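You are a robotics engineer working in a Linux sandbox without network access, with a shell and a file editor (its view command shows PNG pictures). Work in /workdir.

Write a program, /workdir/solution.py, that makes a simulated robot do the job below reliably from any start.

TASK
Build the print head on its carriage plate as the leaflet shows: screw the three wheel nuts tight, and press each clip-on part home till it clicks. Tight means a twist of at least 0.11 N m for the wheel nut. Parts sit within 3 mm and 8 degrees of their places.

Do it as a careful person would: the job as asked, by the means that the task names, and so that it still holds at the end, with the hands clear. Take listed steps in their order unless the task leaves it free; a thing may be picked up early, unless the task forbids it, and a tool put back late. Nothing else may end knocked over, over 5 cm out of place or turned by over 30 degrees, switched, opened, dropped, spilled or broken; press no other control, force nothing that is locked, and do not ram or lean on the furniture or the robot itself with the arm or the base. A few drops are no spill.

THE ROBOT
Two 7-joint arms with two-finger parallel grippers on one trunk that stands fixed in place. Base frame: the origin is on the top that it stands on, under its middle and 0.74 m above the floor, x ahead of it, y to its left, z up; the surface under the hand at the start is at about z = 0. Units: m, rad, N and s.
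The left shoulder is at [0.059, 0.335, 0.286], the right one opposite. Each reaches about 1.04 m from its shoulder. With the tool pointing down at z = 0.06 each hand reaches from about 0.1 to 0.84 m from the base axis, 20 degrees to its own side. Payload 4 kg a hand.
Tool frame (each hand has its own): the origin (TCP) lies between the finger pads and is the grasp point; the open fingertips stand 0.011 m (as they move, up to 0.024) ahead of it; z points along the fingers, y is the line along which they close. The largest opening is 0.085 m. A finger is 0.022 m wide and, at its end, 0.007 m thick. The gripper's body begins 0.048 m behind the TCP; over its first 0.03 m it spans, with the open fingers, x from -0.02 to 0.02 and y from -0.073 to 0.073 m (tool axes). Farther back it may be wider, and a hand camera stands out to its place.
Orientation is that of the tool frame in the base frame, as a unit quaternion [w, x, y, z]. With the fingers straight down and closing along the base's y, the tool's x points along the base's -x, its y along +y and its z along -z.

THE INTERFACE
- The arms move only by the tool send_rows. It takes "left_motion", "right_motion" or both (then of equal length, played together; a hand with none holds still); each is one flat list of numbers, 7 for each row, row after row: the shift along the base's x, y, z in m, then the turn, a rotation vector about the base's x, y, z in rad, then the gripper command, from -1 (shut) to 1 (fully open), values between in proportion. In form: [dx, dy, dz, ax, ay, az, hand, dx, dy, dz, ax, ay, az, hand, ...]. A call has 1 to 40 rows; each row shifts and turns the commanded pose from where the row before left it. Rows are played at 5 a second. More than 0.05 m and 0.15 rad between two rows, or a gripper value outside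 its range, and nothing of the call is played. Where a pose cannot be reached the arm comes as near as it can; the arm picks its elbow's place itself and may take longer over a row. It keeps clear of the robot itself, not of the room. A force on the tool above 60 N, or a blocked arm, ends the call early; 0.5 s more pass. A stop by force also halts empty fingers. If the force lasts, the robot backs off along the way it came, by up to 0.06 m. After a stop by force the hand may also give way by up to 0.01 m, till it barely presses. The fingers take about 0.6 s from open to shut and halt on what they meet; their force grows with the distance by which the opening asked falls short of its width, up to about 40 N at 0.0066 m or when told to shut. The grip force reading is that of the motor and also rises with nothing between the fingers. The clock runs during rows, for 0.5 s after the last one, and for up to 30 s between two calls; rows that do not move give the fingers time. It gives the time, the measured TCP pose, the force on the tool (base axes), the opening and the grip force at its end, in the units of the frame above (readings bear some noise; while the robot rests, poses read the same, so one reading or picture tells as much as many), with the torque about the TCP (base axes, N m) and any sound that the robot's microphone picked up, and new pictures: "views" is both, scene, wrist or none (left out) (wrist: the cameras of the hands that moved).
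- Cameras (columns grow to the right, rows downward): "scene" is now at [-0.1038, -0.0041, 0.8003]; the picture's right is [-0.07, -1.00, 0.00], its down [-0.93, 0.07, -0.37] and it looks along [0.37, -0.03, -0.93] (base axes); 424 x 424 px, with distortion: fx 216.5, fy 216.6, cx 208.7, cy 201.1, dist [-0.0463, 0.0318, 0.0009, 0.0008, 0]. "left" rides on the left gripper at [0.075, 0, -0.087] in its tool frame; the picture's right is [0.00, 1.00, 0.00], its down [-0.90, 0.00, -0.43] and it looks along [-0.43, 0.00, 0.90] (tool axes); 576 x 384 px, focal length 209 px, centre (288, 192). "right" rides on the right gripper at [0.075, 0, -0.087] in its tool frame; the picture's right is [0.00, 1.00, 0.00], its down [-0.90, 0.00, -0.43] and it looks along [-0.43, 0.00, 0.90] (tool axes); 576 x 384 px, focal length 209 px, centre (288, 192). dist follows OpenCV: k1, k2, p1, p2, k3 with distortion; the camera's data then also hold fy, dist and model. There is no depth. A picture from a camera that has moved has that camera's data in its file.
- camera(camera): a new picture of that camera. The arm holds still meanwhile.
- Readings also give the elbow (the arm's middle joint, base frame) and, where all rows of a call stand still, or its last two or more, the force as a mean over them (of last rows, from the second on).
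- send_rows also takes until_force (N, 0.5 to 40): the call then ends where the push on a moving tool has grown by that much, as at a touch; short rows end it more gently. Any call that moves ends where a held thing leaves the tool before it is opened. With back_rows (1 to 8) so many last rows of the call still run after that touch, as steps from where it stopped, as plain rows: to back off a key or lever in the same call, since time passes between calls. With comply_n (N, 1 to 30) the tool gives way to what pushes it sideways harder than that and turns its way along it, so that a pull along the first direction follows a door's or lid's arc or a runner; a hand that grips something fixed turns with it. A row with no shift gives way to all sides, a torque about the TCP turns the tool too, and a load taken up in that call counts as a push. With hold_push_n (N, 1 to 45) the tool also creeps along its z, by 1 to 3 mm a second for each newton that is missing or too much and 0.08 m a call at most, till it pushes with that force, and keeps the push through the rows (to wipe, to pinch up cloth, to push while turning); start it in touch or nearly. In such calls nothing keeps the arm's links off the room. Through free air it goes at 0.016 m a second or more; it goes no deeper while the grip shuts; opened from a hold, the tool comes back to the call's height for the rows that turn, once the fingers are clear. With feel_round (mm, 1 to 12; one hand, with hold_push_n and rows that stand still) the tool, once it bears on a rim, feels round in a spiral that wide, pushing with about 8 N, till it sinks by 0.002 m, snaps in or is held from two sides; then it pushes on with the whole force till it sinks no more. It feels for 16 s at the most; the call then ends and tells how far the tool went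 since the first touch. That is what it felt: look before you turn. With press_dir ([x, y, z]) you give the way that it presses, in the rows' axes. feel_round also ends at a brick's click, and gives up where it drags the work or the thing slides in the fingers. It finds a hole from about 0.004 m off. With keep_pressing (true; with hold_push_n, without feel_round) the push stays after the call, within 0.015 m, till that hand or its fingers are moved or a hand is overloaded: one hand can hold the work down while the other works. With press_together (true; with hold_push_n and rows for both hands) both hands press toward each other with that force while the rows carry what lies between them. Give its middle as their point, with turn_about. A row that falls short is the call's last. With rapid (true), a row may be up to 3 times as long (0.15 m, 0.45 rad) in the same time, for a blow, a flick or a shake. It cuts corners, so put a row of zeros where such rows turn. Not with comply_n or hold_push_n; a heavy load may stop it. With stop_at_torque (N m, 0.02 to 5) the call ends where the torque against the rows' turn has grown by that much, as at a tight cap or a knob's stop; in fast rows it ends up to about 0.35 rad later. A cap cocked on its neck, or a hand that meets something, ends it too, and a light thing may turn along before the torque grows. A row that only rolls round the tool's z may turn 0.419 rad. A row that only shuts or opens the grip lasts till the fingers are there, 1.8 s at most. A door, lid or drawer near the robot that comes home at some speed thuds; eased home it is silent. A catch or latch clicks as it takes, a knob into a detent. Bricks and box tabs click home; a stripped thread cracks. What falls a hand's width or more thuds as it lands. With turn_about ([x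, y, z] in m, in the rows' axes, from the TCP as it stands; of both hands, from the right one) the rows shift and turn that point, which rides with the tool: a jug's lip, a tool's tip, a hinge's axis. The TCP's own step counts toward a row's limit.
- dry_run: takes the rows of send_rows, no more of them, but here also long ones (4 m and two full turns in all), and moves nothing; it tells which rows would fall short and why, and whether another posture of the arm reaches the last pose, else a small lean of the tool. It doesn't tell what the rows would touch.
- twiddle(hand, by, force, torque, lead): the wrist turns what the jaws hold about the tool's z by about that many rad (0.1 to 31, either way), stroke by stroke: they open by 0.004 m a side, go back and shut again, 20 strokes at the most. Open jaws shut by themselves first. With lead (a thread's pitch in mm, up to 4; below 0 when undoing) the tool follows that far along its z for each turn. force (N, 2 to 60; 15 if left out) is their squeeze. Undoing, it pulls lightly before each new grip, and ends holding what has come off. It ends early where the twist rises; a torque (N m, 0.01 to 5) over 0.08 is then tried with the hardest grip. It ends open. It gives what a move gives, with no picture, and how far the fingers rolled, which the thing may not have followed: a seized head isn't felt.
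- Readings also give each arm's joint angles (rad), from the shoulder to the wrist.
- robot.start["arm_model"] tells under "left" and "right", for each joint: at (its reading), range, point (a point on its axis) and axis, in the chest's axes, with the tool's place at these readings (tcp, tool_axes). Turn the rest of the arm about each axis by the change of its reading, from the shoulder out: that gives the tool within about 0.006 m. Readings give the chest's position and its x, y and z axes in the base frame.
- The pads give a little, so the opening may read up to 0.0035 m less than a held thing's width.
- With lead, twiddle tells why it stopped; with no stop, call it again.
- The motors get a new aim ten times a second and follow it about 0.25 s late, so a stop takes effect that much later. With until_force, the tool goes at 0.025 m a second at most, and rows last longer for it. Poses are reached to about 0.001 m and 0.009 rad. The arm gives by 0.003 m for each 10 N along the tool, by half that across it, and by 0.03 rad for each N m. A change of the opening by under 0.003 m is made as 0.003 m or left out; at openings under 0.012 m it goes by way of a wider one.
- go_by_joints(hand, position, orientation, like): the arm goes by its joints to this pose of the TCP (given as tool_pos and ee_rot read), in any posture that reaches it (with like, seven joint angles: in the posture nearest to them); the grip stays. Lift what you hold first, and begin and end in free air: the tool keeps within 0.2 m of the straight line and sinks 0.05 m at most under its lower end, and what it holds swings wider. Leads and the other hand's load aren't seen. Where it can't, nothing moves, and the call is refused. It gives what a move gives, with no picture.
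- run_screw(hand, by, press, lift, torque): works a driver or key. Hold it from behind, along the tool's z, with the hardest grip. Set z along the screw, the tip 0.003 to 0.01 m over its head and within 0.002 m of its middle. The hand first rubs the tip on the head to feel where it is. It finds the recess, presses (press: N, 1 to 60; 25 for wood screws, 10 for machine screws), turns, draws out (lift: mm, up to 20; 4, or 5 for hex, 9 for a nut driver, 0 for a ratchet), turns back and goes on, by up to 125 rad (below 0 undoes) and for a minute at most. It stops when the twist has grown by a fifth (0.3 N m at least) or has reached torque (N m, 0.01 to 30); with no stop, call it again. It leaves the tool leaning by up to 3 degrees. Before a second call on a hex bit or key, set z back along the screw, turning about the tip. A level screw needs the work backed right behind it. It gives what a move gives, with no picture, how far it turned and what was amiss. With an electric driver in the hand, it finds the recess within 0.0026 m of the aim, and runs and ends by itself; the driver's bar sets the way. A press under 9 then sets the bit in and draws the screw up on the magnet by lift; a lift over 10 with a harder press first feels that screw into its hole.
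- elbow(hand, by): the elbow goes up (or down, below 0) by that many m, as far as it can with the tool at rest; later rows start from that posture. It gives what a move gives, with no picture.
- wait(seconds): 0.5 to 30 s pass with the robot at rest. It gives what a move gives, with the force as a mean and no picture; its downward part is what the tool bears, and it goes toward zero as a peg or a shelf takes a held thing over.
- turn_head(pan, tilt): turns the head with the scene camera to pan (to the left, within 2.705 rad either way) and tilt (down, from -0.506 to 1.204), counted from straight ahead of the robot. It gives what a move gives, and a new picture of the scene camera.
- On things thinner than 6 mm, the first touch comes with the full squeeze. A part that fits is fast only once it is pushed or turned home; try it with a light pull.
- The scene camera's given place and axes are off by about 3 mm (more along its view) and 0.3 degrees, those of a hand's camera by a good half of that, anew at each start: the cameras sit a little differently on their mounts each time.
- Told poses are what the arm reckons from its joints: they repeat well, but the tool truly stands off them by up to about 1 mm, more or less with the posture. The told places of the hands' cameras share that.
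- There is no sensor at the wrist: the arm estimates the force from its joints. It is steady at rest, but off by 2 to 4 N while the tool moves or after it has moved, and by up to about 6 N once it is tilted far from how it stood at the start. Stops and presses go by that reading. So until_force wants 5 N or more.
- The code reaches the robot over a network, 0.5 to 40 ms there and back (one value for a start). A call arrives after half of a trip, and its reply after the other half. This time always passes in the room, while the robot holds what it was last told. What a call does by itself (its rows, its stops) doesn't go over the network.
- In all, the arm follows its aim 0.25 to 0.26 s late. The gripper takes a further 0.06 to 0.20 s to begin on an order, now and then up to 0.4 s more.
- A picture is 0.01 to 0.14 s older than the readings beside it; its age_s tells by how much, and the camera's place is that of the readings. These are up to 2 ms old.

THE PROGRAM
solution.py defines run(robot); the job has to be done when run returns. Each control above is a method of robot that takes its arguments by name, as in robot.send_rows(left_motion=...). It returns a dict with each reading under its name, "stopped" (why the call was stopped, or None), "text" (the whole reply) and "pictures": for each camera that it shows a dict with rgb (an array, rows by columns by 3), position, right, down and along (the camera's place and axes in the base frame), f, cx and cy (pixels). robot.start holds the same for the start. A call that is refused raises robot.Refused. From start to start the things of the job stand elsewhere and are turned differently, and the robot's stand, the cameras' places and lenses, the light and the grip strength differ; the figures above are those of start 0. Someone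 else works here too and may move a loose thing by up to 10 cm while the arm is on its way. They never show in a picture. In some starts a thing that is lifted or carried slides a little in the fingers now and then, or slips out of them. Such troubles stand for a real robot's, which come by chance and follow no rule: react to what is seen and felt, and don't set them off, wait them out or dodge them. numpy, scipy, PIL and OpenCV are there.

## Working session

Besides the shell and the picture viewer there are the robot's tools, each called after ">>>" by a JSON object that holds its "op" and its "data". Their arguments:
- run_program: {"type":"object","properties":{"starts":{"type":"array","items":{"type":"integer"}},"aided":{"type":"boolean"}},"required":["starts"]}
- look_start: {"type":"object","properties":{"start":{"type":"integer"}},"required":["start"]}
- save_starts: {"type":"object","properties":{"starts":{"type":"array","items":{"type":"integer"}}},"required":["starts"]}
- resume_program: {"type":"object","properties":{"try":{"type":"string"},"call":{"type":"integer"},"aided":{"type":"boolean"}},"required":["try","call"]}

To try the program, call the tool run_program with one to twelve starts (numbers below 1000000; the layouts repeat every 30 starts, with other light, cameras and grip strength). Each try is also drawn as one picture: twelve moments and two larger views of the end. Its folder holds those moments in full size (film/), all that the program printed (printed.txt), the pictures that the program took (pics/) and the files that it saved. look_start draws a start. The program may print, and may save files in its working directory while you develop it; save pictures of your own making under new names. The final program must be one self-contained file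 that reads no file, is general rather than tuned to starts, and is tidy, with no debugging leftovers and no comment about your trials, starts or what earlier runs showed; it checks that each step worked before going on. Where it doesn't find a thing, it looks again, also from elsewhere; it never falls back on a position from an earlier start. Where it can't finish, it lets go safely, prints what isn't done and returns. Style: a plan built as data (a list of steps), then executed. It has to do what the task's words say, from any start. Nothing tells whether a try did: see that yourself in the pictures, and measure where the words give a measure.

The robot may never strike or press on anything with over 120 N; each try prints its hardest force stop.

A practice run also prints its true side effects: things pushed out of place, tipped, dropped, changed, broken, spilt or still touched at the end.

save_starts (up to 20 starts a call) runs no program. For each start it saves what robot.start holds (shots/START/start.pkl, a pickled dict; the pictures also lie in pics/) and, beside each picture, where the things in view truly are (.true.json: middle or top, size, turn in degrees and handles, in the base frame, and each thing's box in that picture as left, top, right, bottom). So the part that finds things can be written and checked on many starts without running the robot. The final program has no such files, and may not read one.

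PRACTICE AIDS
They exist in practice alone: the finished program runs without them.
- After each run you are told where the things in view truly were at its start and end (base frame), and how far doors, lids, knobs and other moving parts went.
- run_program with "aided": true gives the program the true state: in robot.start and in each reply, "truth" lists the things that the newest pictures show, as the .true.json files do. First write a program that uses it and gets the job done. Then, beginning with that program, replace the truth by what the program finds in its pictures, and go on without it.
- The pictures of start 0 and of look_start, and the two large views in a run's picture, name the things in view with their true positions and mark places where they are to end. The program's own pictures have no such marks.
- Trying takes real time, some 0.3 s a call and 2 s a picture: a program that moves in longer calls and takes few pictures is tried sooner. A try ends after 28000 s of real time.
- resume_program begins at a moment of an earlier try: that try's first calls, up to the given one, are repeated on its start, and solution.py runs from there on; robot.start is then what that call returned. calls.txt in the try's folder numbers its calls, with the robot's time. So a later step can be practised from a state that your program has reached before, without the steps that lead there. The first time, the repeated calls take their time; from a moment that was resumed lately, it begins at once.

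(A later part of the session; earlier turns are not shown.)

View /workdir/runs/030_start1044/film.png

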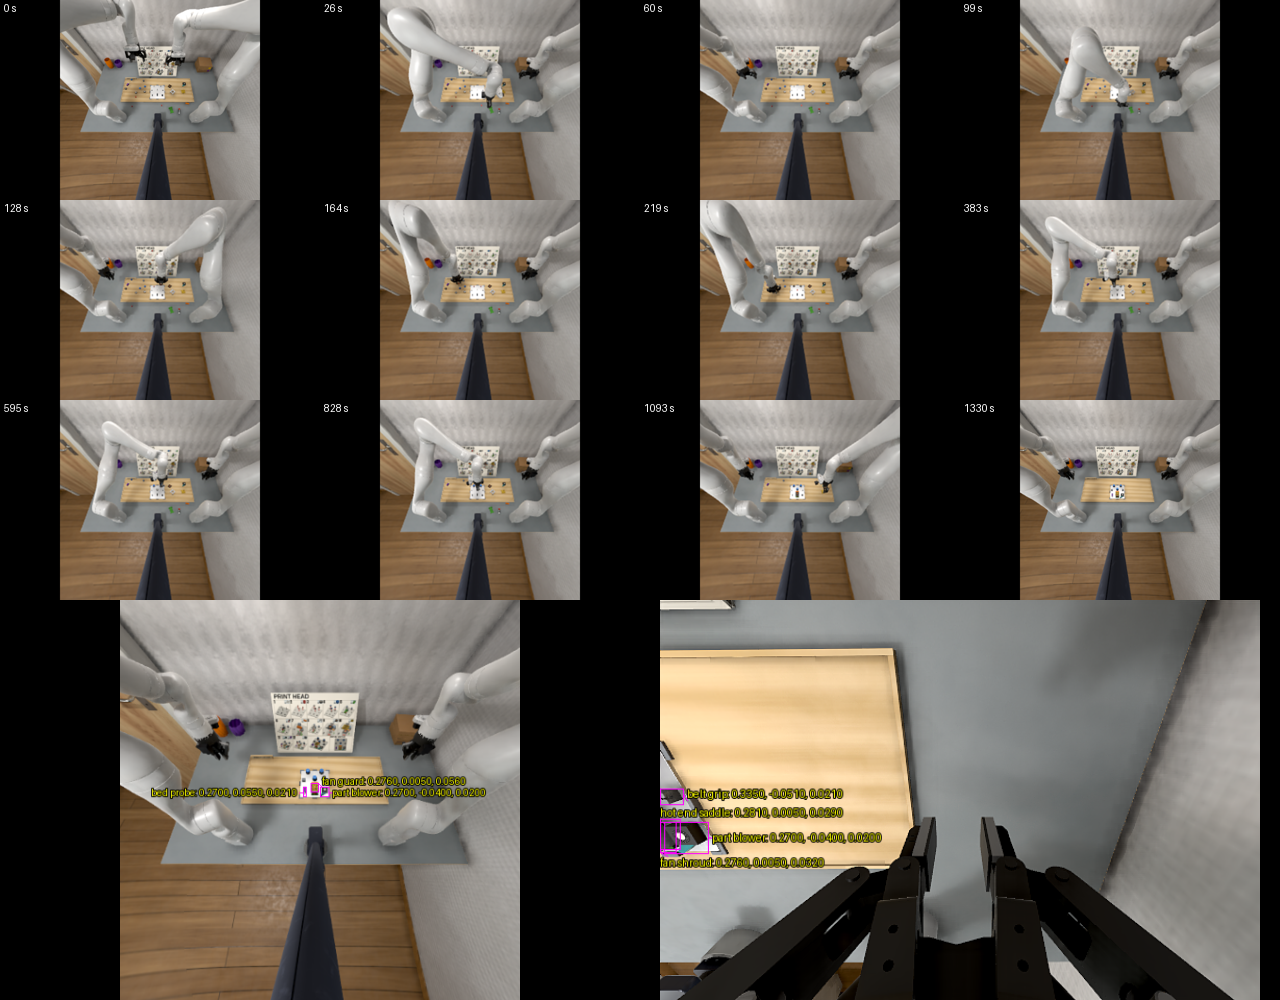

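View /workdir/runs/030_start1049/film.png

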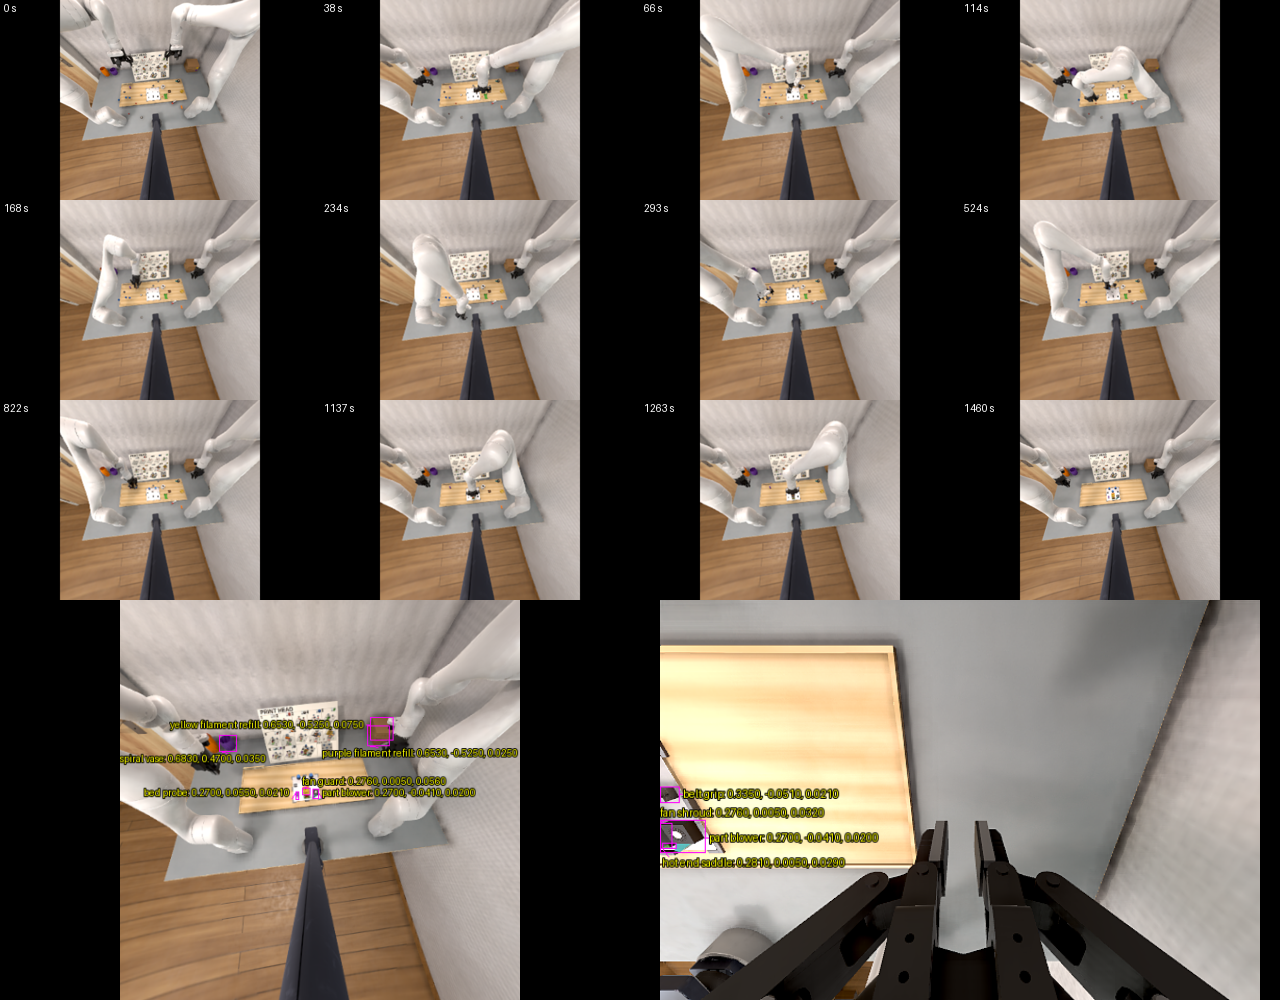

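```bash
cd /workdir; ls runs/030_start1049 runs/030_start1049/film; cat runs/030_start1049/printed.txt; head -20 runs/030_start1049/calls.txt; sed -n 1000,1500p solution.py
```

```text
runs/030_start1049:
calls.txt
film
film.png
pics
printed.txt
solution.py

runs/030_start1049/film:
00_0s.png
01_38s.png
02_66s.png
03_114s.png
04_168s.png
05_234s.png
06_293s.png
07_524s.png
08_822s.png
09_1137s.png
10_1263s.png
11_1460s.png
The print head is built.
1 7.0 s go_by_joints
2 13.9 s go_by_joints
3 15.7 s send_rows
4 15.7 s camera
5 17.4 s send_rows
6 17.4 s camera
7 19.9 s send_rows
8 19.9 s camera
9 22.0 s send_rows
10 22.1 s camera
11 25.6 s send_rows
12 25.6 s camera
13 29.7 s send_rows
14 31.4 s send_rows
15 31.4 s camera
16 33.1 s send_rows
17 33.1 s camera
18 35.6 s send_rows
19 35.7 s camera
20 37.8 s send_rows
            if part.score > SURE + 0.12:
                break
    return max(parts, key=lambda part: part.score, default=None)


def confirmed(views, part, board, others, solids, enough):
    """The part as the pictures show it near its known pose. Unless it lies plainly on the ground, it may be propped."""
    def trust(frame):
        return part.trust * (frame[:3, 2] @ part.frame[:3, 2] > 0.7)

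    kind, spot = part.kind, apply(part.frame, part.kind.spot)
    found = [measured(views, kind, part.frame, board)]
    found += [part_at(views, view, view.project(spot), kind, board, enough)
              for view in views if view.shows(spot[None])[0]]
    found = [seen for seen in found if seen and not any(seen.overlaps(other) for other in others)]
    if len(views) > 1 and (part.fallen or all(seen.score < SURE + 0.1 for seen in found)):
        found += [propped(views, kind, part.frame, board, solids), propped_at(views, kind, spot, board, solids)]
    seen = max(filter(None, found), key=lambda seen: seen.score, default=Part(kind, part.frame, 0.0))
    frame = best_twin(views, kind, seen.frame, trust)
    return replace(seen, frame=frame, trust=trust(frame))


# ---------------------------------------------------------------- the arms

DOWN = pose(rotation=np.diag([-1.0, 1.0, -1.0]))
WIDEST = 0.085
HEADROOM = 0.072        # hands and what they hold travel this high, over everything on the board
GIVE = 0.38 * MM        # how far the arm yields along the tool for each newton
ELBOW_ROOM = 0.52       # how far to the right of the plate an elbow may go; beyond it stands a wall
OUT_OF_REACH = "out of reach"


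def pointing_down(x, y, z, yaw):
    """The tool upright; its camera stands on the side that the yaw points away from."""
    return shift(x, y, z) @ spin(z=yaw) @ DOWN


class Chain:
    """Kinematics of one arm. Its third joint leans the elbow, which stands straight up at 0."""

    def __init__(self, model, chest):
        self.rest = np.array(model["at"])
        self.points, self.axes = np.array(model["point"]) + chest, unit(np.array(model["axis"]))
        self.low, self.high = np.array(model["range"]).T
        rotation = Rotation.from_matrix(np.array(model["tool_axes"]).T).as_matrix()
        self.tool = pose(np.array(model["tcp"]) + chest, rotation)
        self.shoulder = self.points[1]
        self.wrist_length = (self.tool[:3, 3] - self.points[5]) @ self.tool[:3, 2]

    def forward(self, joints):
        """The tool's pose, and a point and the direction of each joint's axis."""
        rotation, offset, points, axes = np.eye(3), np.zeros(3), [], []
        for point, axis, step in zip(self.points, self.axes, turn(self.axes * (joints - self.rest)[:, None])):
            points.append(rotation @ point + offset)
            axes.append(rotation @ axis)
            rotation, offset = rotation @ step, offset + rotation @ (point - step @ point)
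        return pose(offset, rotation) @ self.tool, np.array(points), np.array(axes)

    def bearing(self, tool):
        wrist = tool[:3, 3] - self.wrist_length * tool[:3, 2] - self.shoulder
        return np.arctan2(wrist[1], wrist[0])

    def _step(self, tool, joints, lean=None):
        """The least change of the joints towards the tool's pose and, if given, the elbow's lean; and the miss."""
        reached, points, axes = self.forward(joints)
        miss = np.r_[tool[:3, 3] - reached[:3, 3], 0.3 * turn_of(tool @ inverse(reached))]
        slopes = np.vstack([np.cross(axes, reached[:3, 3] - points).T, 0.3 * axes.T])
        if lean is not None:
            miss, slopes = np.r_[miss, 0.3 * (lean - joints[2])], np.vstack([slopes, 0.3 * np.eye(7)[2]])
        step = np.linalg.solve(slopes.T @ slopes + 1e-4 * np.eye(7), slopes.T @ miss)
        return step / max(1, np.abs(step).max() / 0.6), np.abs(miss).max()

    def _settle(self, tool, joints, lean):
        for _ in range(25):
            step, miss = self._step(tool, joints, lean)
            if miss < 5e-4:
                return wrap(joints)
            joints = joints + step
        return None

    def elbows(self, joints, path):
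        """Where the elbow passes while the tool follows the path; the robot moves its joints as little as it can."""
        places = []
        for tool in np.repeat(path, 2, axis=0):
            joints = joints + self._step(tool, joints)[0]
            places.append(self.forward(joints)[1][3])
        return places

    def solve(self, tool, lean=0.0, margin=0.04):
        """Joint angles for a pose of the tool, or None."""
        joints = np.array([self.bearing(tool) * self.axes[0, 2], 0.6, 0, 1.8, 0, 0.8, 0])
        reached = self.forward(joints)[0]
        axes = reached[:3, :3].T @ tool[:3, :3]
        roll = np.arctan2(axes[1, 0] - axes[0, 1], axes[0, 0] + axes[1, 1])
        joints[6] = roll * np.sign(self.axes[6] @ self.tool[:3, 2])
        joints = self._settle(tool, joints, lean)
        if joints is not None and abs(joints[4]) > np.pi / 2:
            joints = wrap(joints * [1, 1, 1, 1, 1, -1, 1] + np.pi * np.array([0, 0, 0, 0, 1, 0, 1]))
        if joints is None or (joints < self.low + margin).any() or (joints > self.high - margin).any():
            return None
        return joints


class Arm:
    """One arm with its gripper and camera."""

    def __init__(self, robot, side):
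        self.robot, self.side, self.reply = robot, side, robot.start
        models, chest = robot.start["arm_model"], np.array(robot.start["chest position"])
        self.chain = Chain(models[side], chest)
        self.sign = np.sign(self.chain.shoulder[1])
        columns = [chest + model["point"][0] for model in models.values()] + [chest]
        self.feet = [pose(column * (1 - UP)) for column in columns]
        self.park = pointing_down(0.37, 0.42 * self.sign, 0.18, np.pi)
        self.aim, self.asked, self.clicks = self.tool, WIDEST, 0
        self.load = np.zeros((0, 3))    # the corners of what it holds, in the tool's frame
        self.trim = np.eye(4)           # how its camera sits on the mount
        self.middles = [0.0]            # the y at which its camera has seen the middle between the pads
        self.board = None               # the board's frame, as this arm reckons it
        self.table_colour = None

    def reading(self, name):
        return np.array(self.reply[f"{self.side}_{name}"])

    @property
    def tool(self):
        w, x, y, z = self.reading("ee_rot")
        return pose(self.reading("tool_pos"), Rotation.from_quat([x, y, z, w]).as_matrix())

    @property
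    def opening(self):
        return float(self.reading("grip_width"))

    @property
    def push(self):
        return self.reading("ft_force")[2]

    @property
    def corners(self):
        """Those of the hand and its load, in the tool's frame."""
        return np.vstack([hand_solid(0, True).corners, hand_solid(85).corners, self.load])

    @property
    def elbow_lean(self):
        return abs(self.reading("joint angles")[2])

    @property
    def is_parked(self):
        return self.is_at(self.park, 0.02, 0.2)

    def is_at(self, goal, distance=3 * MM, angle=0.05):
        miss = twist_between(goal, self.tool)
        return norm(miss[:3]) < distance and norm(miss[3:]) < angle

    def call(self, control, **arguments):
        """Uses one of the robot's controls; tells why it stopped early, or None."""
        self.reply = getattr(self.robot, control)(**arguments)
        self.aim = self.tool
        self.clicks += self.reply["text"].count("snap")
        return self.reply["stopped"] or (OUT_OF_REACH if OUT_OF_REACH in self.reply["text"] else None)

    def send(self, steps, **options):
        rows = np.c_[steps, np.full(len(steps), 2 * self.asked / WIDEST - 1)]
        return self.call("send_rows", **{f"{self.side}_motion": rows.ravel().tolist()}, **options)

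    def look(self):
        return View(self.robot.camera(camera=self.side)["pictures"][self.side], self)

    def follow(self, path, opening=None, pace=0.04, **options):
        """Sends the tool through the poses; tells why it stopped early, or None.

        Rows count from the commanded pose, which `aim` keeps track of. The next move makes up for a large
        miss; small ones come from friction in the joints, and are mostly left alone.
        """
        self.asked = self.asked if opening is None else min(opening, WIDEST)
        steps = []
        for start, end in zip([self.aim, *path], path):
            step = np.r_[end[:3, 3] - start[:3, 3], turn_of(end @ inverse(start))]
            count = max(1, int(np.ceil(max(norm(step[:3]) / pace, norm(step[3:]) / 0.145))))
            steps += [step / count] * count
        for first in range(0, len(steps), 40):
            stopped = self.send(steps[first:first + 40], **options)
            if stopped:
                return stopped
        miss = twist_between(path[-1], self.tool).reshape(2, 3)
        trust = 1 - 0.8 * np.minimum(1, np.array([MM, 0.012]) / (norm(miss) + 1e-9))
        self.aim = twisted(path[-1], (trust[:, None] * miss).ravel() * (self.push < 6))
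        return None

    def grip(self, opening):
        self.follow([self.aim], opening)

    def touch(self, depth):
        """Goes down till it meets something, by the depth at most. The commanded pose stays on that line."""
        line = self.aim
        if self.follow([shift(z=-depth) @ line], pace=3 * MM, until_force=8):
            self.aim = shift(z=self.tool[2, 3] - line[2, 3]) @ line
        else:
            self.ease()

    def press(self, force, stages):
        """From a touch, presses down in stages till something clicks or the force is reached."""
        clicks = self.clicks
        for _ in range(stages):
            lacking = min(force - self.push, 25)
            if self.clicks > clicks or lacking < 3 or self.follow([shift(z=-GIVE * lacking) @ self.aim], pace=3 * MM):
                break
        self.ease()

    def ease(self):
        """Takes the load off the tool."""
        self.follow([shift(z=self.tool[2, 3] - self.aim[2, 3]) @ self.aim], pace=6 * MM)

    def lower(self, goal):
        """Comes down to the goal, the last of the way upright, ready to stop at a touch; tells whether it got there."""
        for force in (8, 10):
            over = [shift(z=0.02) @ goal] * bool(self.aim[2, 3] > goal[2, 3] + 0.025)
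            if not self.follow([*over, goal], pace=5 * MM, until_force=force) or self.is_at(goal):
                break
        return self.is_at(goal)

    def raised(self, tool):
        """The pose, moved up and away from the robot's columns till the hand and its load are clear."""
        move = UP * max(0, HEADROOM - apply(tool, self.corners)[:, 2].min())
        for foot in self.feet:
            out = (tool[:3, 3] - foot[:3, 3]) * (1 - UP)
            move = move + unit(out) * max(0, 0.115 - norm(out))
        return pose(move) @ tool

    def freed(self, tool):
        """The raised pose, drawn back from the leaflet as well."""
        tool = self.raised(tool)
        if self.board is None:
            return tool
        too_far = behind_leaflet(self.board, apply(tool, self.corners)).max() + 0.012
        return pose(-self.board[:3, 1] * max(0, too_far)) @ tool

    def route(self, start, goal):
        """Poses from start to goal on a straight line, turning as the joints would."""
        first, last = self.reading("joint angles"), self.chain.solve(goal)
        if last is None:
            return [goal]
        count = np.ceil(max(1, norm(goal[:3, 3] - start[:3, 3]) / 0.035, np.abs(last - first).max() / 0.1))
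        path = []
        for share in np.arange(1, count) / count:
            swung = self.chain.forward(first + share * (last - first))[0]
            step = pose(start[:3, 3] + share * (goal[:3, 3] - start[:3, 3]), swung[:3, :3])
            out = (step[:3, 3] - self.chain.wrist_length * step[:3, 2] - self.chain.shoulder)[:2]
            step[:2, 3] += unit(out) * max(0, min(0.29, norm(out) + 0.6 * min(share, 1 - share)) - norm(out))
            step[:3, :3] = turn((self.chain.bearing(step) - self.chain.bearing(swung)) * UP) @ step[:3, :3]
            path.append(self.freed(step))
        return path + [goal]

    def rise(self):
        """Goes up till it is clear, at first straight. Empty fingers that come off a part may stop it once."""
        for _ in range(1 if len(self.load) else 2):
            top = self.raised(self.aim)
            height = top[2, 3] - self.aim[2, 3]
            stopped = self.follow([shift(z=min(height, 0.019)) @ self.aim, top], pace=0.02) if height > 3 * MM else None
        return stopped

    def travel(self, goal, opening=None):
        """Goes straight up, across and, if the goal is low, straight down to it."""
        if stopped := self.rise():
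            return stopped
        path = [*self.route(self.aim, self.freed(goal)), self.freed(goal), goal]
        return self.tuck_elbow(path) or self.follow(path, opening)

    def tuck_elbow(self, path):
        """If the elbow would swing near the wall along the path, first leans it away."""
        def stays_in(joints):
            return apply(inverse(self.board), self.chain.elbows(joints, path))[:, 0].max() < ELBOW_ROOM

        if self.board is None or stays_in(self.reading("joint angles")):
            return None
        start, higher = self.aim, shift(z=0.04) @ self.aim
        for lean in (0, 0.3, 0.6):
            joints = self.chain.solve(higher, lean)
            if joints is not None and stays_in(joints):
                return self.follow([higher]) or self.swing(higher, joints) or self.follow([start])
        return OUT_OF_REACH

    def swing(self, goal, joints):
        """Goes to the goal by the joints, into that posture."""
        x, y, z, w = Rotation.from_matrix(goal[:3, :3]).as_quat().tolist()
        try:
            return self.call("go_by_joints", hand=self.side, position=goal[:3, 3].tolist(), orientation=[w, x, y, z],
                             like=joints.tolist())
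        except self.robot.Refused:
            return OUT_OF_REACH

    def swing_home(self):
        """Goes to its parking place and sets the elbow straight up."""
        if self.swing(self.park, self.chain.solve(self.park)):
            self.travel(self.park)

    def go_home(self):
        stopped = None if self.is_parked else self.travel(self.park)
        if stopped == OUT_OF_REACH or self.elbow_lean > 0.5:
            self.swing_home()


# ---------------------------------------------------------------- choosing how to take a part

FIXTURES = np.vstack([BOARD.cloud[BOARD.cloud[:, 2] > -3.5 * MM], PLATE.cloud])
ROBOT_SKIN = MM * np.vstack([circle(58 if z < 180 else 85, z) for z in range(0, 400, 12)])
QUARTER_TURN = 12       # the cost of each one that a part still lacks to be upright
LEANS = np.radians(np.arange(-60, 61, 7.5))
# Ways to vary a grip, with their costs: along the pads, deeper, and by how much wider the fingers come down.
VARIANTS = sorted(((slide / 7) ** 2 + cost + (wider < 12), MM * slide, MM * deeper, MM * wider)
                  for slide in (0, 4, -4, 7.5, -7.5, 11, -11) for wider in (12, 6)
                  for deeper, cost in ((0, 0), (3, 0.6), (-1.2, 0.5), (-2.5, 1.5)))


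def side_up(frame):
    return int(np.argmax(np.dot(SIDES, frame[2, :3])))


def stands(kind, up):
    """Whether the part stays lying with that side up."""
    corners = kind.shape.corners - kind.shape.cloud.mean(0)
    heights = corners @ up
    feet = corners[heights < heights.min() + 1.2 * MM]
    return not kind.turns or all((feet @ side).max() > -0.15 * heights.min() for side in SIDES if side @ up == 0)


@lru_cache(maxsize=None)
def turns_to_upright(kind):
    """For each side that may be up, how many quarter turns about its handles set the part upright."""
    axes = [handle.axis for handle in kind.handles] + [SIDES[2]] * (kind.turns in (0, 4))
    counts = np.array([0 if up[2] > 0 or up[2] and kind.two_sided else 9 for up in SIDES])
    for _, start, end in product(range(3), range(6), range(6)):
        if any(abs(axis @ np.cross(SIDES[start], SIDES[end])) > 0.5 for axis in axes) and (
                counts[end] == 0 or stands(kind, SIDES[end])):
            counts[start] = min(counts[start], counts[end] + 1)
    return counts


@dataclass
class Grasp:
    arm: Arm
    part: Part
    handle: Handle
    tool: np.ndarray
    hold: np.ndarray            # the part's frame in the tool's
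    opening: float
    lying: np.ndarray           # how it will lie when it is set down; None if it goes straight to its seat
    cost: float

    @property
    def direct(self):
        return self.lying is None


class Surroundings:
    """What a hand has to keep clear of."""

    def __init__(self, board, arms, parts):
        self.board, self.arms = board, arms
        self.cloud = np.vstack([apply(board, FIXTURES), *(apply(part.frame, part.kind.shape.cloud) for part in parts),
                                *(apply(foot, ROBOT_SKIN) for foot in arms[0].feet)])

    def room(self, tool, openings):
        """The least gap around the hand at these openings, or some gap below zero. Heights are known best, so the
        ground counts as farther."""
        hands = [hand_solid(round(opening / MM), True) for opening in openings]
        for sparseness in (37, 7, 1):
            local = apply(inverse(tool), self.cloud[::sparseness])
            local = local[(np.abs(local[:, :2]) < 0.11).all(1) & (local[:, 2] < 0.04)]
            gap = min(hand.gaps(local).min(initial=1) for hand in hands)
            if gap < 0:
                return gap
        corners = apply(tool, np.vstack([hand.corners for hand in hands]))
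        return min(gap, (corners[:, 2] - ground(self.board, corners)).min() * 3,
                   -behind_leaflet(self.board, corners).max() - 2 * MM,
                   0.56 - np.abs(apply(inverse(self.board), corners)[:, 0]).max())

    def strain(self, arm, tool):
        """How awkward the pose is for the arm; infinite if it is out of reach or too near the rest of the robot."""
        joints = arm.chain.solve(tool)
        if joints is None:
            return np.inf
        _, points, _ = arm.chain.forward(joints)
        limb = np.vstack([np.linspace(points[3], points[5], 8), np.linspace(points[5], tool[:3, 3], 4)[1:3]])[:, :2]
        other, = (other for other in self.arms if other is not arm)
        posts = [(arm.feet[-1][:2, 3], 0.105), (other.chain.shoulder[:2], 0.15), (other.park[:2, 3], 0.18)]
        gap = min(norm(limb - post).min() - keep for post, keep in posts)
        if gap < 0:
            return np.inf
        behind = limb[:, 0].min() < 0.03        # the way there leads close past the head's column
        return 60 * max(0, 0.04 - gap) + 6 * max(0, 0.35 - joints[5]) + 6 * max(0, abs(joints[6]) - 2.7) + 6 * behind


def roll_of(arm, tool):
    """About how far the arm's last joint is turned from its middle."""
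    across = tool[:3, 1]
    return wrap(np.arctan2(across[1], across[0]) + np.pi / 2 - arm.chain.bearing(tool))


def fall_of(kind, lying, hold, opening):
    """From how high a held part has to be let go, lying like that, for the hand to keep off the ground."""
    hand = apply(lying @ inverse(hold), hand_solid(round(opening / MM), True).corners)
    return max(0, apply(lying, kind.shape.corners)[:, 2].min() + MM - hand[:, 2].min())


# A way to bring the fingers round a part: the frame that the part has once they are shut, the tool with its
# TCP at the handle, and how the part will lie when it is set down (None if it goes straight to its seat).
Approach = namedtuple("Approach", "cost handle frame tool lying")


def equivalents(part):
    count = part.kind.turns or 24
    return [part.frame @ spin(z=2 * np.pi * k / count) for k in range(count)]


def direct_approaches(part):
    handle = part.kind.handles[0]
    if part.frame[2, 2] > np.cos(np.radians(2.5)):
        for frame, across in product(equivalents(part), (handle.axis, -handle.axis)):
            yield Approach(0, handle, frame, frame @ pose(handle.point, np.c_[np.cross(UP, across), across, -UP]), None)


def pinches(part):
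    """The different ways to close on the part, as (cost, handle, frame of the part, the line of closing). The fingers
    may come a little askew and square the part up as they shut."""
    kind = part.kind
    for rank, handle in enumerate(kind.handles):
        by_ends = handle.axis[2] > 0
        by_rim = not kind.turns and not by_ends
        frames = [part.frame] if by_ends else equivalents(part)
        sides = (1, -1) if by_ends or kind.turns == 1 else (1,)
        for frame, side, yaw in product(frames, sides, (0,) if by_rim else (0, 0.28, -0.28)):
            frame = turned_about(frame, apply(frame, handle.point), turn(yaw * UP))
            across = side * frame[:3, :3] @ handle.axis
            if abs(across[2]) < (0.135 if by_rim and frame[2, 2] < 0.7 else 0.6):
                yield rank + 10 * abs(yaw) + 8 * across[2] ** 2, handle, frame, across


def other_approaches(part, board):
    """Those that only move the part, or turn it a quarter turn nearer to upright."""
    kind, counts = part.kind, turns_to_upright(part.kind)
    for cost, handle, frame, across in pinches(part):
        ahead = unit(across[2] * across - UP)
        tool = pose(apply(frame, handle.point), np.c_[np.cross(across, ahead), across, ahead])
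        for quarters in (0, 1, -1):
            turned = pose(rotation=turn(quarters * np.pi / 2 * across)) @ frame
            left = counts[side_up(turned)]
            if quarters == 0 or left < counts[side_up(frame)] and (left == 0 or stands(kind, SIDES[side_up(turned)])):
                lying = laid_level(kind.shape, turned, board)
                for lean in LEANS[np.abs(LEANS + quarters * np.pi / 2) < 1.05]:
                    total = cost + QUARTER_TURN * left + 2 * abs(lean)
                    yield Approach(total, handle, frame, tool @ spin(y=lean), lying)


def cheapest_grasp(part, approaches, seat, around, failures, limit):
    """The cheapest grasp from these approaches that is clear of everything and costs less than the limit, or None."""
    shape, options, best = part.kind.shape, [], None
    for arm in around.arms:
        present, idle = roll_of(arm, arm.aim), arm.is_parked
        for approach in approaches:
            tool, roll = approach.tool, roll_of(arm, approach.tool)
            seated = 0 if seat is None else roll_of(arm, seat @ inverse(approach.frame) @ tool)
            cost = approach.cost + 0.25 * (abs(roll - seated) + abs(roll - present)) + 0.3 * abs(seated)
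            cost += 10 * max(0, -arm.sign * tool[1, 3]) + 0.7 * idle
            cost += sum(3 for other, failed in failures if other is arm and norm(failed[:3, 3] - tool[:3, 3]) < 0.04
                        and np.trace(failed[:3, :3].T @ tool[:3, :3]) > 2.88)
            options.append((cost, arm, approach))

    for cost, arm, (_, handle, frame, tool, lying) in sorted(options, key=lambda option: option[0]):
        middle = tool @ shift(z=handle.depth - fingertip(handle.width))
        for stop in [middle, arm.freed(middle)] + ([] if seat is None else [seat @ inverse(frame) @ middle]):
            cost += around.strain(arm, stop) if cost < limit else 0
        for extra, slide, deeper, wider in VARIANTS:
            if cost + extra >= limit:
                break
            tool, openings = middle @ shift(x=slide, z=deeper), (handle.width + wider, handle.width + 2 * MM)
            hold = inverse(tool) @ frame
            fall = 0 if lying is None else fall_of(part.kind, lying, hold, handle.width)
            gaps = (hand_solid(round(opening / MM), True).gaps(apply(inverse(tool) @ there, shape.cloud)).min()
                    for opening, there in zip(openings, (part.frame, frame)))
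            if fall > 7 * MM or abs(slide) > 8 * MM and not part.kind.turns or any(gap < 0.3 * MM for gap in gaps):
                continue
            room = around.room(tool, openings)
            total = cost + extra + max(0, 4 - room / MM) + 0.4 * fall / MM
            if room > MM and total < limit and (seat is None or around.room(seat @ inverse(hold), openings) > 0.5 * MM):
                best, limit = Grasp(arm, part, handle, tool, hold, openings[0], lying, total), total
    return best


def best_grasp(part, seat, around, failures, detour):
    """The best way to take the part straight to the seat or, at the extra cost of a detour, to set it down where
    it lies better; None if there is neither."""
    approaches = [] if seat is None else list(direct_approaches(part))
    direct = cheapest_grasp(part, approaches, seat, around, failures, np.inf)
    if direct and direct.cost <= detour:
        return direct
    others = [approach._replace(cost=approach.cost + detour) for approach in other_approaches(part, around.board)]
    return cheapest_grasp(part, others, None, around, failures, direct.cost if direct else np.inf) or direct


def easy_to_right(part, around):
```

```bash
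cd /workdir && cat > dev/fin.py <<'E'
"""Last close-ups of each start of a run, and counts of its calls."""
import sys, glob, os, collections
import numpy as np
from PIL import Image, ImageDraw
rows=[]
for d in sorted(glob.glob(f"runs/{sys.argv[1]}_start*")):
    lines=[l.split() for l in open(d+"/calls.txt")]
    print(d, dict(collections.Counter(l[3] for l in lines)), open(d+"/printed.txt").read().strip())
    print("   twiddles at", [(int(l[0]),round(float(l[1]))) for l in lines if l[3]=="twiddle"])
    pics=sorted(glob.glob(d+"/pics/*.png"))[-3:]
    ims=[Image.open(p).convert("RGB") for p in pics]
    for im,p in zip(ims,pics): ImageDraw.Draw(im).text((4,4),p[5:],fill=(255,0,0))
    rows.append(np.hstack([np.array(i.resize((576,384))) for i in ims]))
Image.fromarray(np.vstack(rows)).save("v.png")
E
python3 dev/fin.py 030; sed -n 1500,1990p solution.py
```

```text
runs/030_start1022 {'go_by_joints': 3, 'send_rows': 370, 'camera': 129, 'twiddle': 12} The print head is built.
   twiddles at [(171, 338), (174, 409), (177, 455), (180, 468), (200, 557), (203, 628), (206, 668), (209, 681), (229, 770), (232, 842), (235, 888), (238, 901)]
runs/030_start1032 {'go_by_joints': 3, 'send_rows': 397, 'camera': 142, 'twiddle': 12} The print head is built.
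   twiddles at [(152, 297), (155, 368), (158, 406), (161, 418), (181, 509), (184, 581), (187, 620), (190, 633), (227, 760), (230, 832), (233, 870), (236, 883)]
runs/030_start1044 {'go_by_joints': 3, 'send_rows': 343, 'camera': 122, 'twiddle': 12} The print head is built.
   twiddles at [(158, 312), (161, 383), (164, 422), (167, 435), (187, 523), (190, 595), (193, 634), (196, 647), (222, 755), (225, 828), (228, 868), (231, 880)]
runs/030_start1049 {'go_by_joints': 2, 'send_rows': 406, 'camera': 144, 'twiddle': 12} The print head is built.
   twiddles at [(201, 412), (204, 484), (207, 524), (210, 537), (250, 669), (253, 740), (256, 780), (259, 793), (290, 902), (293, 973), (296, 1012), (299, 1026)]
def easy_to_right(part, around):
    lacking = turns_to_upright(part.kind)[side_up(part.frame)]
    return lacking == 0 or bool(cheapest_grasp(part, list(other_approaches(part, around.board)), None, around, [],
                                               QUARTER_TURN * lacking - 4))


def landing(grasp, around):
    """The tool's pose for setting the held part down on a free spot of the board, or None."""
    arm, kind, options = grasp.arm, grasp.part.kind, []
    spots = apply(around.board, [(x, y, 0) for x in np.arange(-0.3, 0.31, 0.02) for y in np.arange(-0.06, 0.13, 0.02)])
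    low = around.cloud[around.cloud[:, 2] < 0.06][::2, :2]
    free = np.array([norm(low - spot[:2]).min() for spot in spots]) - kind.shape.radius
    costs = 150 * np.maximum(0, 0.04 - free) + 20 * np.abs(norm(spots[:, :2] - arm.chain.shoulder[:2]) - 0.39)
    costs += 10 * np.maximum(0, 0.1 - arm.sign * spots[:, 1])
    lying = grasp.tool @ grasp.hold if grasp.direct else grasp.lying
    fall = fall_of(kind, lying, grasp.hold, grasp.handle.width)
    for index, yaw in product(np.argsort(costs)[:10], np.radians(range(0, 360, 20))):
        frame = pose(spots[index], turn(yaw * UP) @ lying[:3, :3]) @ pose(-kind.shape.middle)
        frame = laid_level(kind.shape, frame, around.board)
        tool = shift(z=fall) @ frame @ inverse(grasp.hold)
        options.append((costs[index] + 0.4 * abs(roll_of(arm, tool) - roll_of(arm, arm.aim)), frame, tool))
    best, least = None, np.inf
    for cost, frame, tool in sorted(options, key=lambda option: option[0]):
        if cost < least and around.room(shift(z=3 * MM) @ tool, [grasp.opening]) > 4 * MM:
            cost += around.strain(arm, tool) + around.strain(arm, arm.freed(tool))
            cost += 5 * (cost < least and not easy_to_right(Part(kind, frame, 1.0), around))
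            best, least = (tool, cost) if cost < least else (best, least)
    return best


def viewpoints(arm, frame, point, distance, around):
    """Poses from which the arm's camera sees the point aslant, from as many of the frame's sides as it can.

    Where the hand can't stand upright, it leans or draws back."""
    axis = frame[:3, np.abs(frame[2, :3]).argmin()]
    tangent, found = unit(np.cross(UP, point - arm.chain.shoulder)), []
    tilts = [0 * tangent] + [lean * turn(np.radians(bearing) * UP) @ tangent
                             for lean in (0.3, 0.6, 0.85) for bearing in (0, 45, -45, 90, -90, 180)]
    for yaw in np.arctan2(axis[1], axis[0]) + np.pi / 2 * np.arange(4):
        for back, tilt, aside in product((0, 0.08), tilts, (0, 0.4, -0.4)):
            facing = pose(point, turn(tilt) @ turn((yaw + aside) * UP)) @ DOWN
            tool = arm.freed(facing @ shift(x=0.025, z=-distance - back))
            if around.strain(arm, tool) < 2 and around.room(tool, [WIDEST]) > 0.01:
                found.append(tool)
                break
    found.sort(key=lambda tool: roll_of(arm, tool))
    return found if roll_of(arm, arm.aim) < 0 else found[::-1]


# ---------------------------------------------------------------- the work

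TIGHT = 0.16        # N m, with a margin over the twist that the task asks for
PITCH = 0.8         # mm
# Where a part that won't go in is tried next: mm beside its seat, in the tool's axes.
TRIALS = [(0, 0), (0.8, 0), (-0.8, 0), (0, 1.2), (0, -1.2), (1.6, 0), (-1.6, 0), (2.6, 0), (-2.6, 0)]
SEARCH_ORDER = [SADDLE, GUARD, PROBE, NUT, BLOWER, FAN, CLAMP, HOT_END, SPACER, WHEEL, SHROUD, BELT_GRIP]


class Setback(Exception):
    """An attempt has failed; another may work."""


class Stuck(Exception):
    """The job can't go on."""


def survey_poses(side):
    return [pointing_down(0.34, 0.36 * side, 0.17, np.pi) @ spin(y=-0.35),
            pointing_down(0.42, 0.36 * side, 0.17, np.pi),
            pointing_down(0.42, 0.11 * side, 0.17, np.pi),
            pointing_down(0.24, 0.08 * side, 0.17, np.pi),
            pointing_down(0.16, -0.08 * side, 0.17, np.pi - side * np.pi / 2)]


class Bench:
    """Knows where the board and the parts are, and looks for them."""

    def __init__(self, robot):
        self.arms = [Arm(robot, "left"), Arm(robot, "right")]
        self.board = None
        self.loose, self.done = [], []
        self.mirages = []               # parts that a close look did not bear out
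        self.outdated = False           # whether a hand has met something where nothing was known to be

    def fitted(self, board):
        return [Part(step.kind, seat_of(step, board), 1.0) for step in self.done]

    def solids(self, board):
        return [(part.kind.shape, part.frame) for part in self.fitted(board)]

    def around(self, but=None):
        parts = [part for part in self.loose + self.fitted(self.board) if part is not but]
        return Surroundings(self.board, self.arms, parts)

    def go(self, arm, goal, opening=None):
        """Takes one hand to the goal, with the other out of its way. An empty hand that has no way there sets out
        anew from its parking place."""
        empty = not len(arm.load)
        for other in self.arms:
            if other is not arm or empty and arm.elbow_lean > 1.1:
                other.go_home()
        if arm.travel(goal, opening) == OUT_OF_REACH and empty:
            arm.go_home()
            arm.travel(goal, opening)

    def views_from(self, arm, poses):
        views = []
        for tool in poses:
            self.go(arm, tool, WIDEST)
            views.append(arm.look())
        return views

    def survey(self, twist):
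        """Pictures of the whole table, with the hands twisted by that angle."""
        views = []
        for arm in self.arms:
            poses = [arm.freed(tool @ spin(z=twist)) for tool in survey_poses(arm.sign)]
            own = self.views_from(arm, [tool for tool in poses if arm.chain.solve(tool) is not None])
            arm.table_colour = table_colour(own) if arm.table_colour is None else arm.table_colour
            views += own
        return views

    def look_around(self, arm, part, distance):
        return self.views_from(arm, viewpoints(arm, part.frame, part.place, distance, self.around()))

    def set_up(self):
        """Finds the board, the plate as each arm sees it, and the parts."""
        for arm in self.arms:
            arm.swing_home()
        views = []
        for twist in (0, 0.7, -0.7):
            views += self.survey(twist)
            board = find_board(views)
            if board is not None:
                break
        else:
            raise Stuck("the board is nowhere to be seen")
        board, self.loose, self.mirages = calibrate(views, board, self.solids(board)), [], []
        for arm in reversed(self.arms):
            arm.board = board
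            close = self.views_from(arm, [pointing_down(*board[:2, 3], height, np.pi - arm.sign * yaw)
                                          for height, yaw in ((0.12, 2.1), (0.1, 0.6), (0.12, -0.9))])
            arm.board = self.board = calibrate(close, board, self.solids(board))
            if agreement(close, PLATE, arm.board, self.solids(board))[0] < 0.35:
                raise Stuck("the plate can't be made out")
            views += close
        for kind in SEARCH_ORDER:
            self.note(views, kind)

    def take_stock(self):
        """Forgets the loose parts that new pictures don't show in their places, and looks for them."""
        views, self.outdated = self.survey(0), False
        self.loose = [part for part in self.loose if part.fallen or not nearest(views, part.kind, part.frame)
                      or measured(views, part.kind, part.frame, self.board).score > SURE / 2]
        for kind in SEARCH_ORDER:
            self.note(views, kind)

    def missing(self, kind):
        return sum(step.kind is kind for step in PLAN[len(self.done):]) - sum(part.kind is kind for part in self.loose)

    def obstacles(self, board, but=None):
        loose = [(part.kind.shape, part.frame) for part in self.loose if part is not but]
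        return [(PLATE, board)] + self.solids(board) + loose

    def note(self, views, kind, fallen=False, least=SURE):
        """Adds the missing parts of that kind which the pictures show. Fallen ones may lie on other things."""
        mirages = [part for part in self.mirages if part.kind is kind]
        if self.missing(kind) > 0:
            known = self.loose + self.fitted(self.board) + mirages
            found = search(views, kind, self.board, known, self.missing(kind), least)
            self.loose += [replace(part, fallen=fallen) for part in found]
        if self.missing(kind) > 0 and fallen and len(views) > 1:
            part = search_propped(views, kind, self.board, self.obstacles(self.board))
            self.loose += [part] if part and not any(part.overlaps(other) for other in mirages) else []

    def look_for(self, kind, arm=None, last=None):
        """Looks for missing parts: where the arm last had one, and then all over the table. If none shows plainly,
        a faint likeness is noted for a close look."""
        rounds = [lambda: [arm.look()], lambda: self.look_around(arm, last, 0.13)] if arm else []
        rounds += [partial(self.survey, 0), self.plate_views, partial(self.survey, 0.7), partial(self.survey, -0.7)]
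        views = []
        for more in rounds:
            views += more()
            self.note(views, kind, True)
            if self.missing(kind) <= 0:
                return
        self.note(views, kind, True, SURE / 2)
        if self.missing(kind) > 0:
            self.mirages.clear()
            self.note(views, kind, True)

    def plate_views(self):
        arm = max(self.arms, key=lambda arm: arm.sign * self.board[1, 3])
        return self.views_from(arm, viewpoints(arm, self.board, self.board[:3, 3], 0.13, self.around()))

    def is_plain(self, part):
        """Whether one picture is enough to tell how the part lies."""
        heights = ground(self.board, apply(part.frame, part.kind.shape.cloud))
        return part.frame[2, 2] > 0.999 and np.ptp(heights) < MM and not part.kind.twins and not part.fallen

    def examine(self, part, arm, thorough):
        """The part as new pictures show it: the one from where the hand is and, in doubt, some from its sides."""
        kind, solids = part.kind, self.obstacles(arm.board, part)
        others = [other for other in self.loose + self.fitted(arm.board) if other is not part]
        views = [] if thorough else [arm.look()]
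        seen = confirmed(views, part, arm.board, others, solids, SURE + 0.12)
        if thorough or seen.score > SURE / 2 and not (seen.score > SURE and self.is_plain(seen)):
            views += self.look_around(arm, part, 0.075)
            if not views:
                return part
            seen = confirmed(views, part, arm.board, others, solids, 1.0)
        self.loose.remove(part)
        if seen.score < 0.8 * SURE:
            self.mirages.append(part)
            self.look_for(kind, arm, part)
            raise Setback(f"the {kind.name} is not where it was")
        for index, other in enumerate(self.loose):
            if norm(other.place - seen.place) < 0.08 and not other.fallen:
                fresh = measured(views, other.kind, other.frame, arm.board)
                self.loose[index] = fresh if fresh.score > max(SURE, 0.8 * other.score) else other
        self.loose.append(seen)
        return seen


class Fitter(Bench):
    """Takes the parts and fits them."""

    def __init__(self, robot):
        super().__init__(robot)
        self.failures = []              # arms and tool poses with which the present step has gone wrong
        self.detour = 0                 # the cost of setting a part down on the way; it grows each time
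        self.held = None

    def carry_out(self, step):
        self.failures, self.detour, trouble = [], 5, None
        for _ in range(14):
            try:
                grasp = self.take(self.choose(step))
                if grasp.direct and self.mount(grasp, step):
                    self.done.append(step)
                    return
                self.detour += 3
                self.set_down()
            except Setback as setback:
                trouble = setback
        raise Stuck(trouble or f"the {step.kind.name} won't go onto its seat")

    def choose(self, step):
        """A grasp, planned on fresh pictures: of a part that has fallen onto the plate, of one for the step, or else
        of one that is in its way."""
        if self.outdated:
            self.take_stock()
        if self.missing(step.kind) > 0:
            self.look_for(step.kind)
        parts = [part for part in self.loose if part.kind is step.kind]
        if not parts:
            raise Stuck(f"no {step.kind.name} is to be found")
        grasp, part = self.fresh_grasp(list(filter(self.is_on_plate, self.loose)) or parts, step)
        if not grasp:
            near = [other for other in self.loose if other is not part and norm(other.place - part.place) < 0.07]
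            grasp = near and self.fresh_grasp(near, step)[0]
        if not grasp:
            raise Setback(f"the fingers can't get at the {part.kind.name}")
        return grasp

    def is_on_plate(self, part):
        return on_plate(self.board, apply(part.frame, part.kind.shape.cloud))

    def plan_grasp(self, part, step):
        seat = seat_of(step, self.board) if part.kind is step.kind and not self.is_on_plate(part) else None
        return best_grasp(part, seat, self.around(part), self.failures, self.detour)

    def fresh_grasp(self, parts, step):
        """Goes to the handiest of the parts and examines it; gives its grasp, if there is one, and the part."""
        plans = [(self.plan_grasp(part, step), part) for part in parts]
        grasp, part = min(plans, key=lambda plan: plan[0].cost if plan[0] else np.inf)
        arm = grasp.arm if grasp else max(self.arms, key=lambda arm: arm.sign * part.place[1])
        thorough = not grasp or not self.is_plain(part) or bool(self.failures)
        if not thorough:
            self.go(arm, arm.freed(grasp.tool), WIDEST)
        part = self.examine(part, arm, thorough)
        return self.plan_grasp(part, step), part

    def give_up(self, grasp, reason):
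        """Opens the fingers and draws back from a grasp that has gone wrong."""
        self.failures.append((grasp.arm, grasp.tool))
        grasp.arm.grip(grasp.opening)
        grasp.arm.rise()
        raise Setback(reason)

    def take(self, grasp):
        """Closes the fingers on the part and lifts it; the grasp then tells where it sits in them."""
        arm, part, kind = grasp.arm, grasp.part, grasp.part.kind
        above = arm.freed(grasp.tool)
        self.go(arm, above, grasp.opening)
        if not arm.is_at(above, 6 * MM) or not arm.lower(grasp.tool):
            self.outdated = True
            self.give_up(grasp, f"the hand is stopped short of the {kind.name}")
        view, others = arm.look(), [(BOARD, shift(z=-MM) @ arm.board)] + self.solids(arm.board)
        frame = fit([view], kind.shape, part.frame, spread((2, 2, 0.1), (0.1, 0.1, 4 if kind.turns else 0.1)),
                    others=others, level=True)
        plain = view.shows(apply(frame, kind.shape.cloud), others).mean() > 0.6 and not self.failures
        there = likeness(view, kind, frame, 2)[0] > SURE / 2 or agreement([view], kind.shape, frame, others)[0] > 0.4
        if plain and not there:
            self.give_up(grasp, f"the {kind.name} is not between the fingers")
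        arm.grip(0)
        if abs(arm.opening - grasp.handle.width) > 3.5 * MM:
            self.give_up(grasp, f"the fingers have not closed squarely on the {kind.name}")
        moved = apply(frame, kind.shape.middle) - part.place + grasp.tool[:3, 3] - arm.tool[:3, 3]
        grasp.hold = pose(moved @ arm.tool[:3, :3] * (1, 0, 1)) @ grasp.hold
        if grasp.direct:
            grasp.hold = self.hold_in(arm.look(), grasp)
        self.loose.remove(part)
        self.lift(grasp)
        return grasp

    def lift(self, grasp):
        self.held, grasp.arm.load = grasp, apply(grasp.hold, grasp.part.kind.shape.corners)
        grasp.arm.rise()
        self.check_hold()

    def hold_in(self, view, grasp):
        """The held part's frame in the tool's, as the picture shows it."""
        frame = fit([view], grasp.part.kind.shape, view.tool @ grasp.hold, spread((1.5, 1.5, 0.05), 0.05))
        return inverse(view.tool) @ frame

    def check_hold(self):
        """If the part has left the fingers, looks for it."""
        grasp = self.held
        arm, kind = grasp.arm, grasp.part.kind
        if arm.opening < grasp.handle.width - 4 * MM or "left the tool" in (arm.reply["stopped"] or ""):
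            last = Part(kind, laid_level(kind.shape, arm.tool @ grasp.hold, self.board), 0.0)
            self.release()
            arm.travel(arm.freed(arm.aim), WIDEST)
            self.look_for(kind, arm, last)
            raise Setback(f"the {kind.name} has slipped out of the fingers")

    def release(self):
        grasp, self.held = self.held, None
        grasp.arm.load = np.zeros((0, 3))
        grasp.arm.grip(grasp.opening)

    def carry(self, goal):
        """Tells whether the hand has come to the goal with its part."""
        self.go(self.held.arm, goal)
        self.check_hold()
        return self.held.arm.is_at(goal, 0.01, 0.1)

    def set_down(self):
        """Puts the held part on a free spot, or else back where it was."""
        grasp = self.held
        arm, kind = grasp.arm, grasp.part.kind
        for goal in (landing(grasp, self.around()), grasp.tool):
            if goal is not None and (self.carry(arm.freed(goal)) or goal is grasp.tool):
                arm.lower(goal)
                self.check_hold()
                if arm.is_at(goal, 8 * MM, 0.1):
                    break
                self.outdated = True
        frame = laid_level(kind.shape, arm.tool @ grasp.hold, self.board)
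        turned = abs(frame[2, 2] - grasp.part.frame[2, 2]) > 0.5
        self.loose.append(Part(kind, frame, SURE, trust=2.5 if turned else grasp.part.trust))
        self.release()
        arm.rise()

    def line_up(self, grasp, step):
        """Brings the part over its seat and measures both in one picture. Gives the seat, or None if the arm
        can't get there or the part has slid in the fingers."""
        arm, shape = grasp.arm, step.kind.shape
        if not self.carry(shift(z=MM * (step.hover + 3)) @ seat_of(step, arm.board) @ inverse(grasp.hold)):
            return None
        view = arm.look()
        hold = self.hold_in(view, grasp)
        if abs(hold[0, 3] - grasp.hold[0, 3]) > 1.3 * MM:
            return None
        arm.middles.append(apply(hold, grasp.handle.point)[1])
        grasp.hold = shift(y=(np.median(arm.middles) - arm.middles[-1]) / 2) @ hold
        others = self.solids(arm.board) + [(shape, view.tool @ hold)]
        board = fit([view], PLATE, arm.board, spread((1, 1, 0.01), (0.01, 0.01, 0.1)), (2.5, 2, 1.5), others)
        if agreement([view], PLATE, board, others)[0] < 0.35:
            self.set_down()
            self.set_up()
            raise Setback("the plate is not where it was")
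        return seat_of(step, board)

    def mount(self, grasp, step):
        """Fits the held part and tells whether it did; if not, it holds it again."""
        arm, seat = grasp.arm, self.line_up(grasp, step)
        if seat is None:
            return False
        clicks, goal = arm.clicks, seat @ inverse(grasp.hold)

        def height():
            return (arm.tool[2, 3] - goal[2, 3]) / MM

        def goes_in(aside):
            arm.follow([shift(z=MM * step.hover) @ goal @ shift(*MM * np.array(aside))])
            arm.touch(MM * (step.hover + 4))
            if step.action == "clip" and arm.clicks == clicks:
                arm.press(25, 1)
            if arm.clicks > clicks:
                return True
            self.check_hold()
            return height() < step.entry

        if any(goes_in(aside) for aside in TRIALS):
            left, left_at = height(), arm.aim
            self.release()
            if step.action == "screw":
                home = self.tighten(grasp, seat, left)
            elif step.action == "clip":
                if arm.clicks == clicks:
                    self.touch_top(grasp, seat, left)
                    arm.press(54, 5)
                home = arm.clicks > clicks
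            else:
                home = (left < 1.2 or self.touch_top(grasp, seat, left) < 1.5) and self.shows_on(seat, step.kind, arm)
            arm.rise()
            if home:
                return True
            arm.travel(arm.freed(left_at), grasp.opening)
            arm.lower(left_at)
            arm.grip(0)
        self.failures.append((arm, grasp.tool))
        grasp.part.trust = 2 * min(0, grasp.part.trust) - step.kind.bias
        self.lift(grasp)
        return False

    def touch_top(self, grasp, seat, height):
        """Sets both fingertips on the part, which stands about so many mm over its seat; tells how many it is."""
        arm, cloud, width = grasp.arm, grasp.part.kind.shape.cloud, grasp.handle.width
        opening, top = max(7 * MM, width - 14 * MM), cloud[norm(cloud[:, :2]) < width / 2 + MM, 2].max()
        goal = seat @ pose(top * UP, grasp.hold[:3, :3].T) @ shift(z=-fingertip(opening))
        above = shift(z=MM * (max(height, 2) + 6)) @ goal
        arm.follow([shift(z=above[2, 3] - arm.aim[2, 3]) @ arm.aim, above], pace=0.01)
        arm.grip(opening)
        arm.touch(arm.tool[2, 3] - goal[2, 3] + 5 * MM)
        return (arm.tool[2, 3] - goal[2, 3]) / MM

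    def tighten(self, grasp, seat, height):
        """Runs the nut down its stud, from so many mm over its seat, with the hand set square on it before each try.
        It is tight once a new try can't turn it any more. Tells whether it is tight and down; if not, it is undone."""
        arm, tight = grasp.arm, False
        goal = seat @ inverse(shift(x=-grasp.hold[0, 3]) @ grasp.hold)
        for _ in range(7):
            arm.follow([shift(z=MM * height) @ goal @ spin(z=twist_between(goal, arm.aim)[5])])
            stopped = arm.call("twiddle", hand=arm.side, by=31, force=15, torque=TIGHT, lead=PITCH)
            rolled_by = arm.reply.get("fingers rolled", 0)
            height = max(0, height - PITCH * rolled_by / (2 * np.pi))
            tight = "torque" in (stopped or "") and rolled_by < 1
            arm.grip(grasp.opening)
            if tight:
                break
        height = self.touch_top(grasp, seat, height)
        if tight and -4 < height < 1.8:
            return True
        arm.rise()
        arm.travel(shift(z=MM * height) @ goal, grasp.opening)
        for _ in range(3):
            if arm.call("twiddle", hand=arm.side, by=-31, force=15, lead=-PITCH):
                break
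        arm.grip(grasp.opening)
        return False

    def shows_on(self, seat, kind, arm):
        """Whether a picture from above shows the part on its seat."""
        arm.rise()
        return likeness(arm.look(), kind, seat, 2)[0] > SURE / 2

    def clear_away(self):
        """Sets down what is still held and takes the hands away."""
        if self.held:
            with suppress(Setback):
                self.set_down()
        for arm in self.arms:
            arm.go_home()


def run(robot):
    fitter = Fitter(robot)
    try:
        fitter.set_up()
        for step in PLAN:
            fitter.carry_out(step)
    except (Stuck, robot.Refused) as reason:
        print(f"Stopped: {reason}.")
    fitter.clear_away()
    undone = [f"{step.action} the {step.kind.name}" for step in PLAN[len(fitter.done):]]
    print("Not done: " + ", ".join(undone) + "." if undone else "The print head is built.")
```

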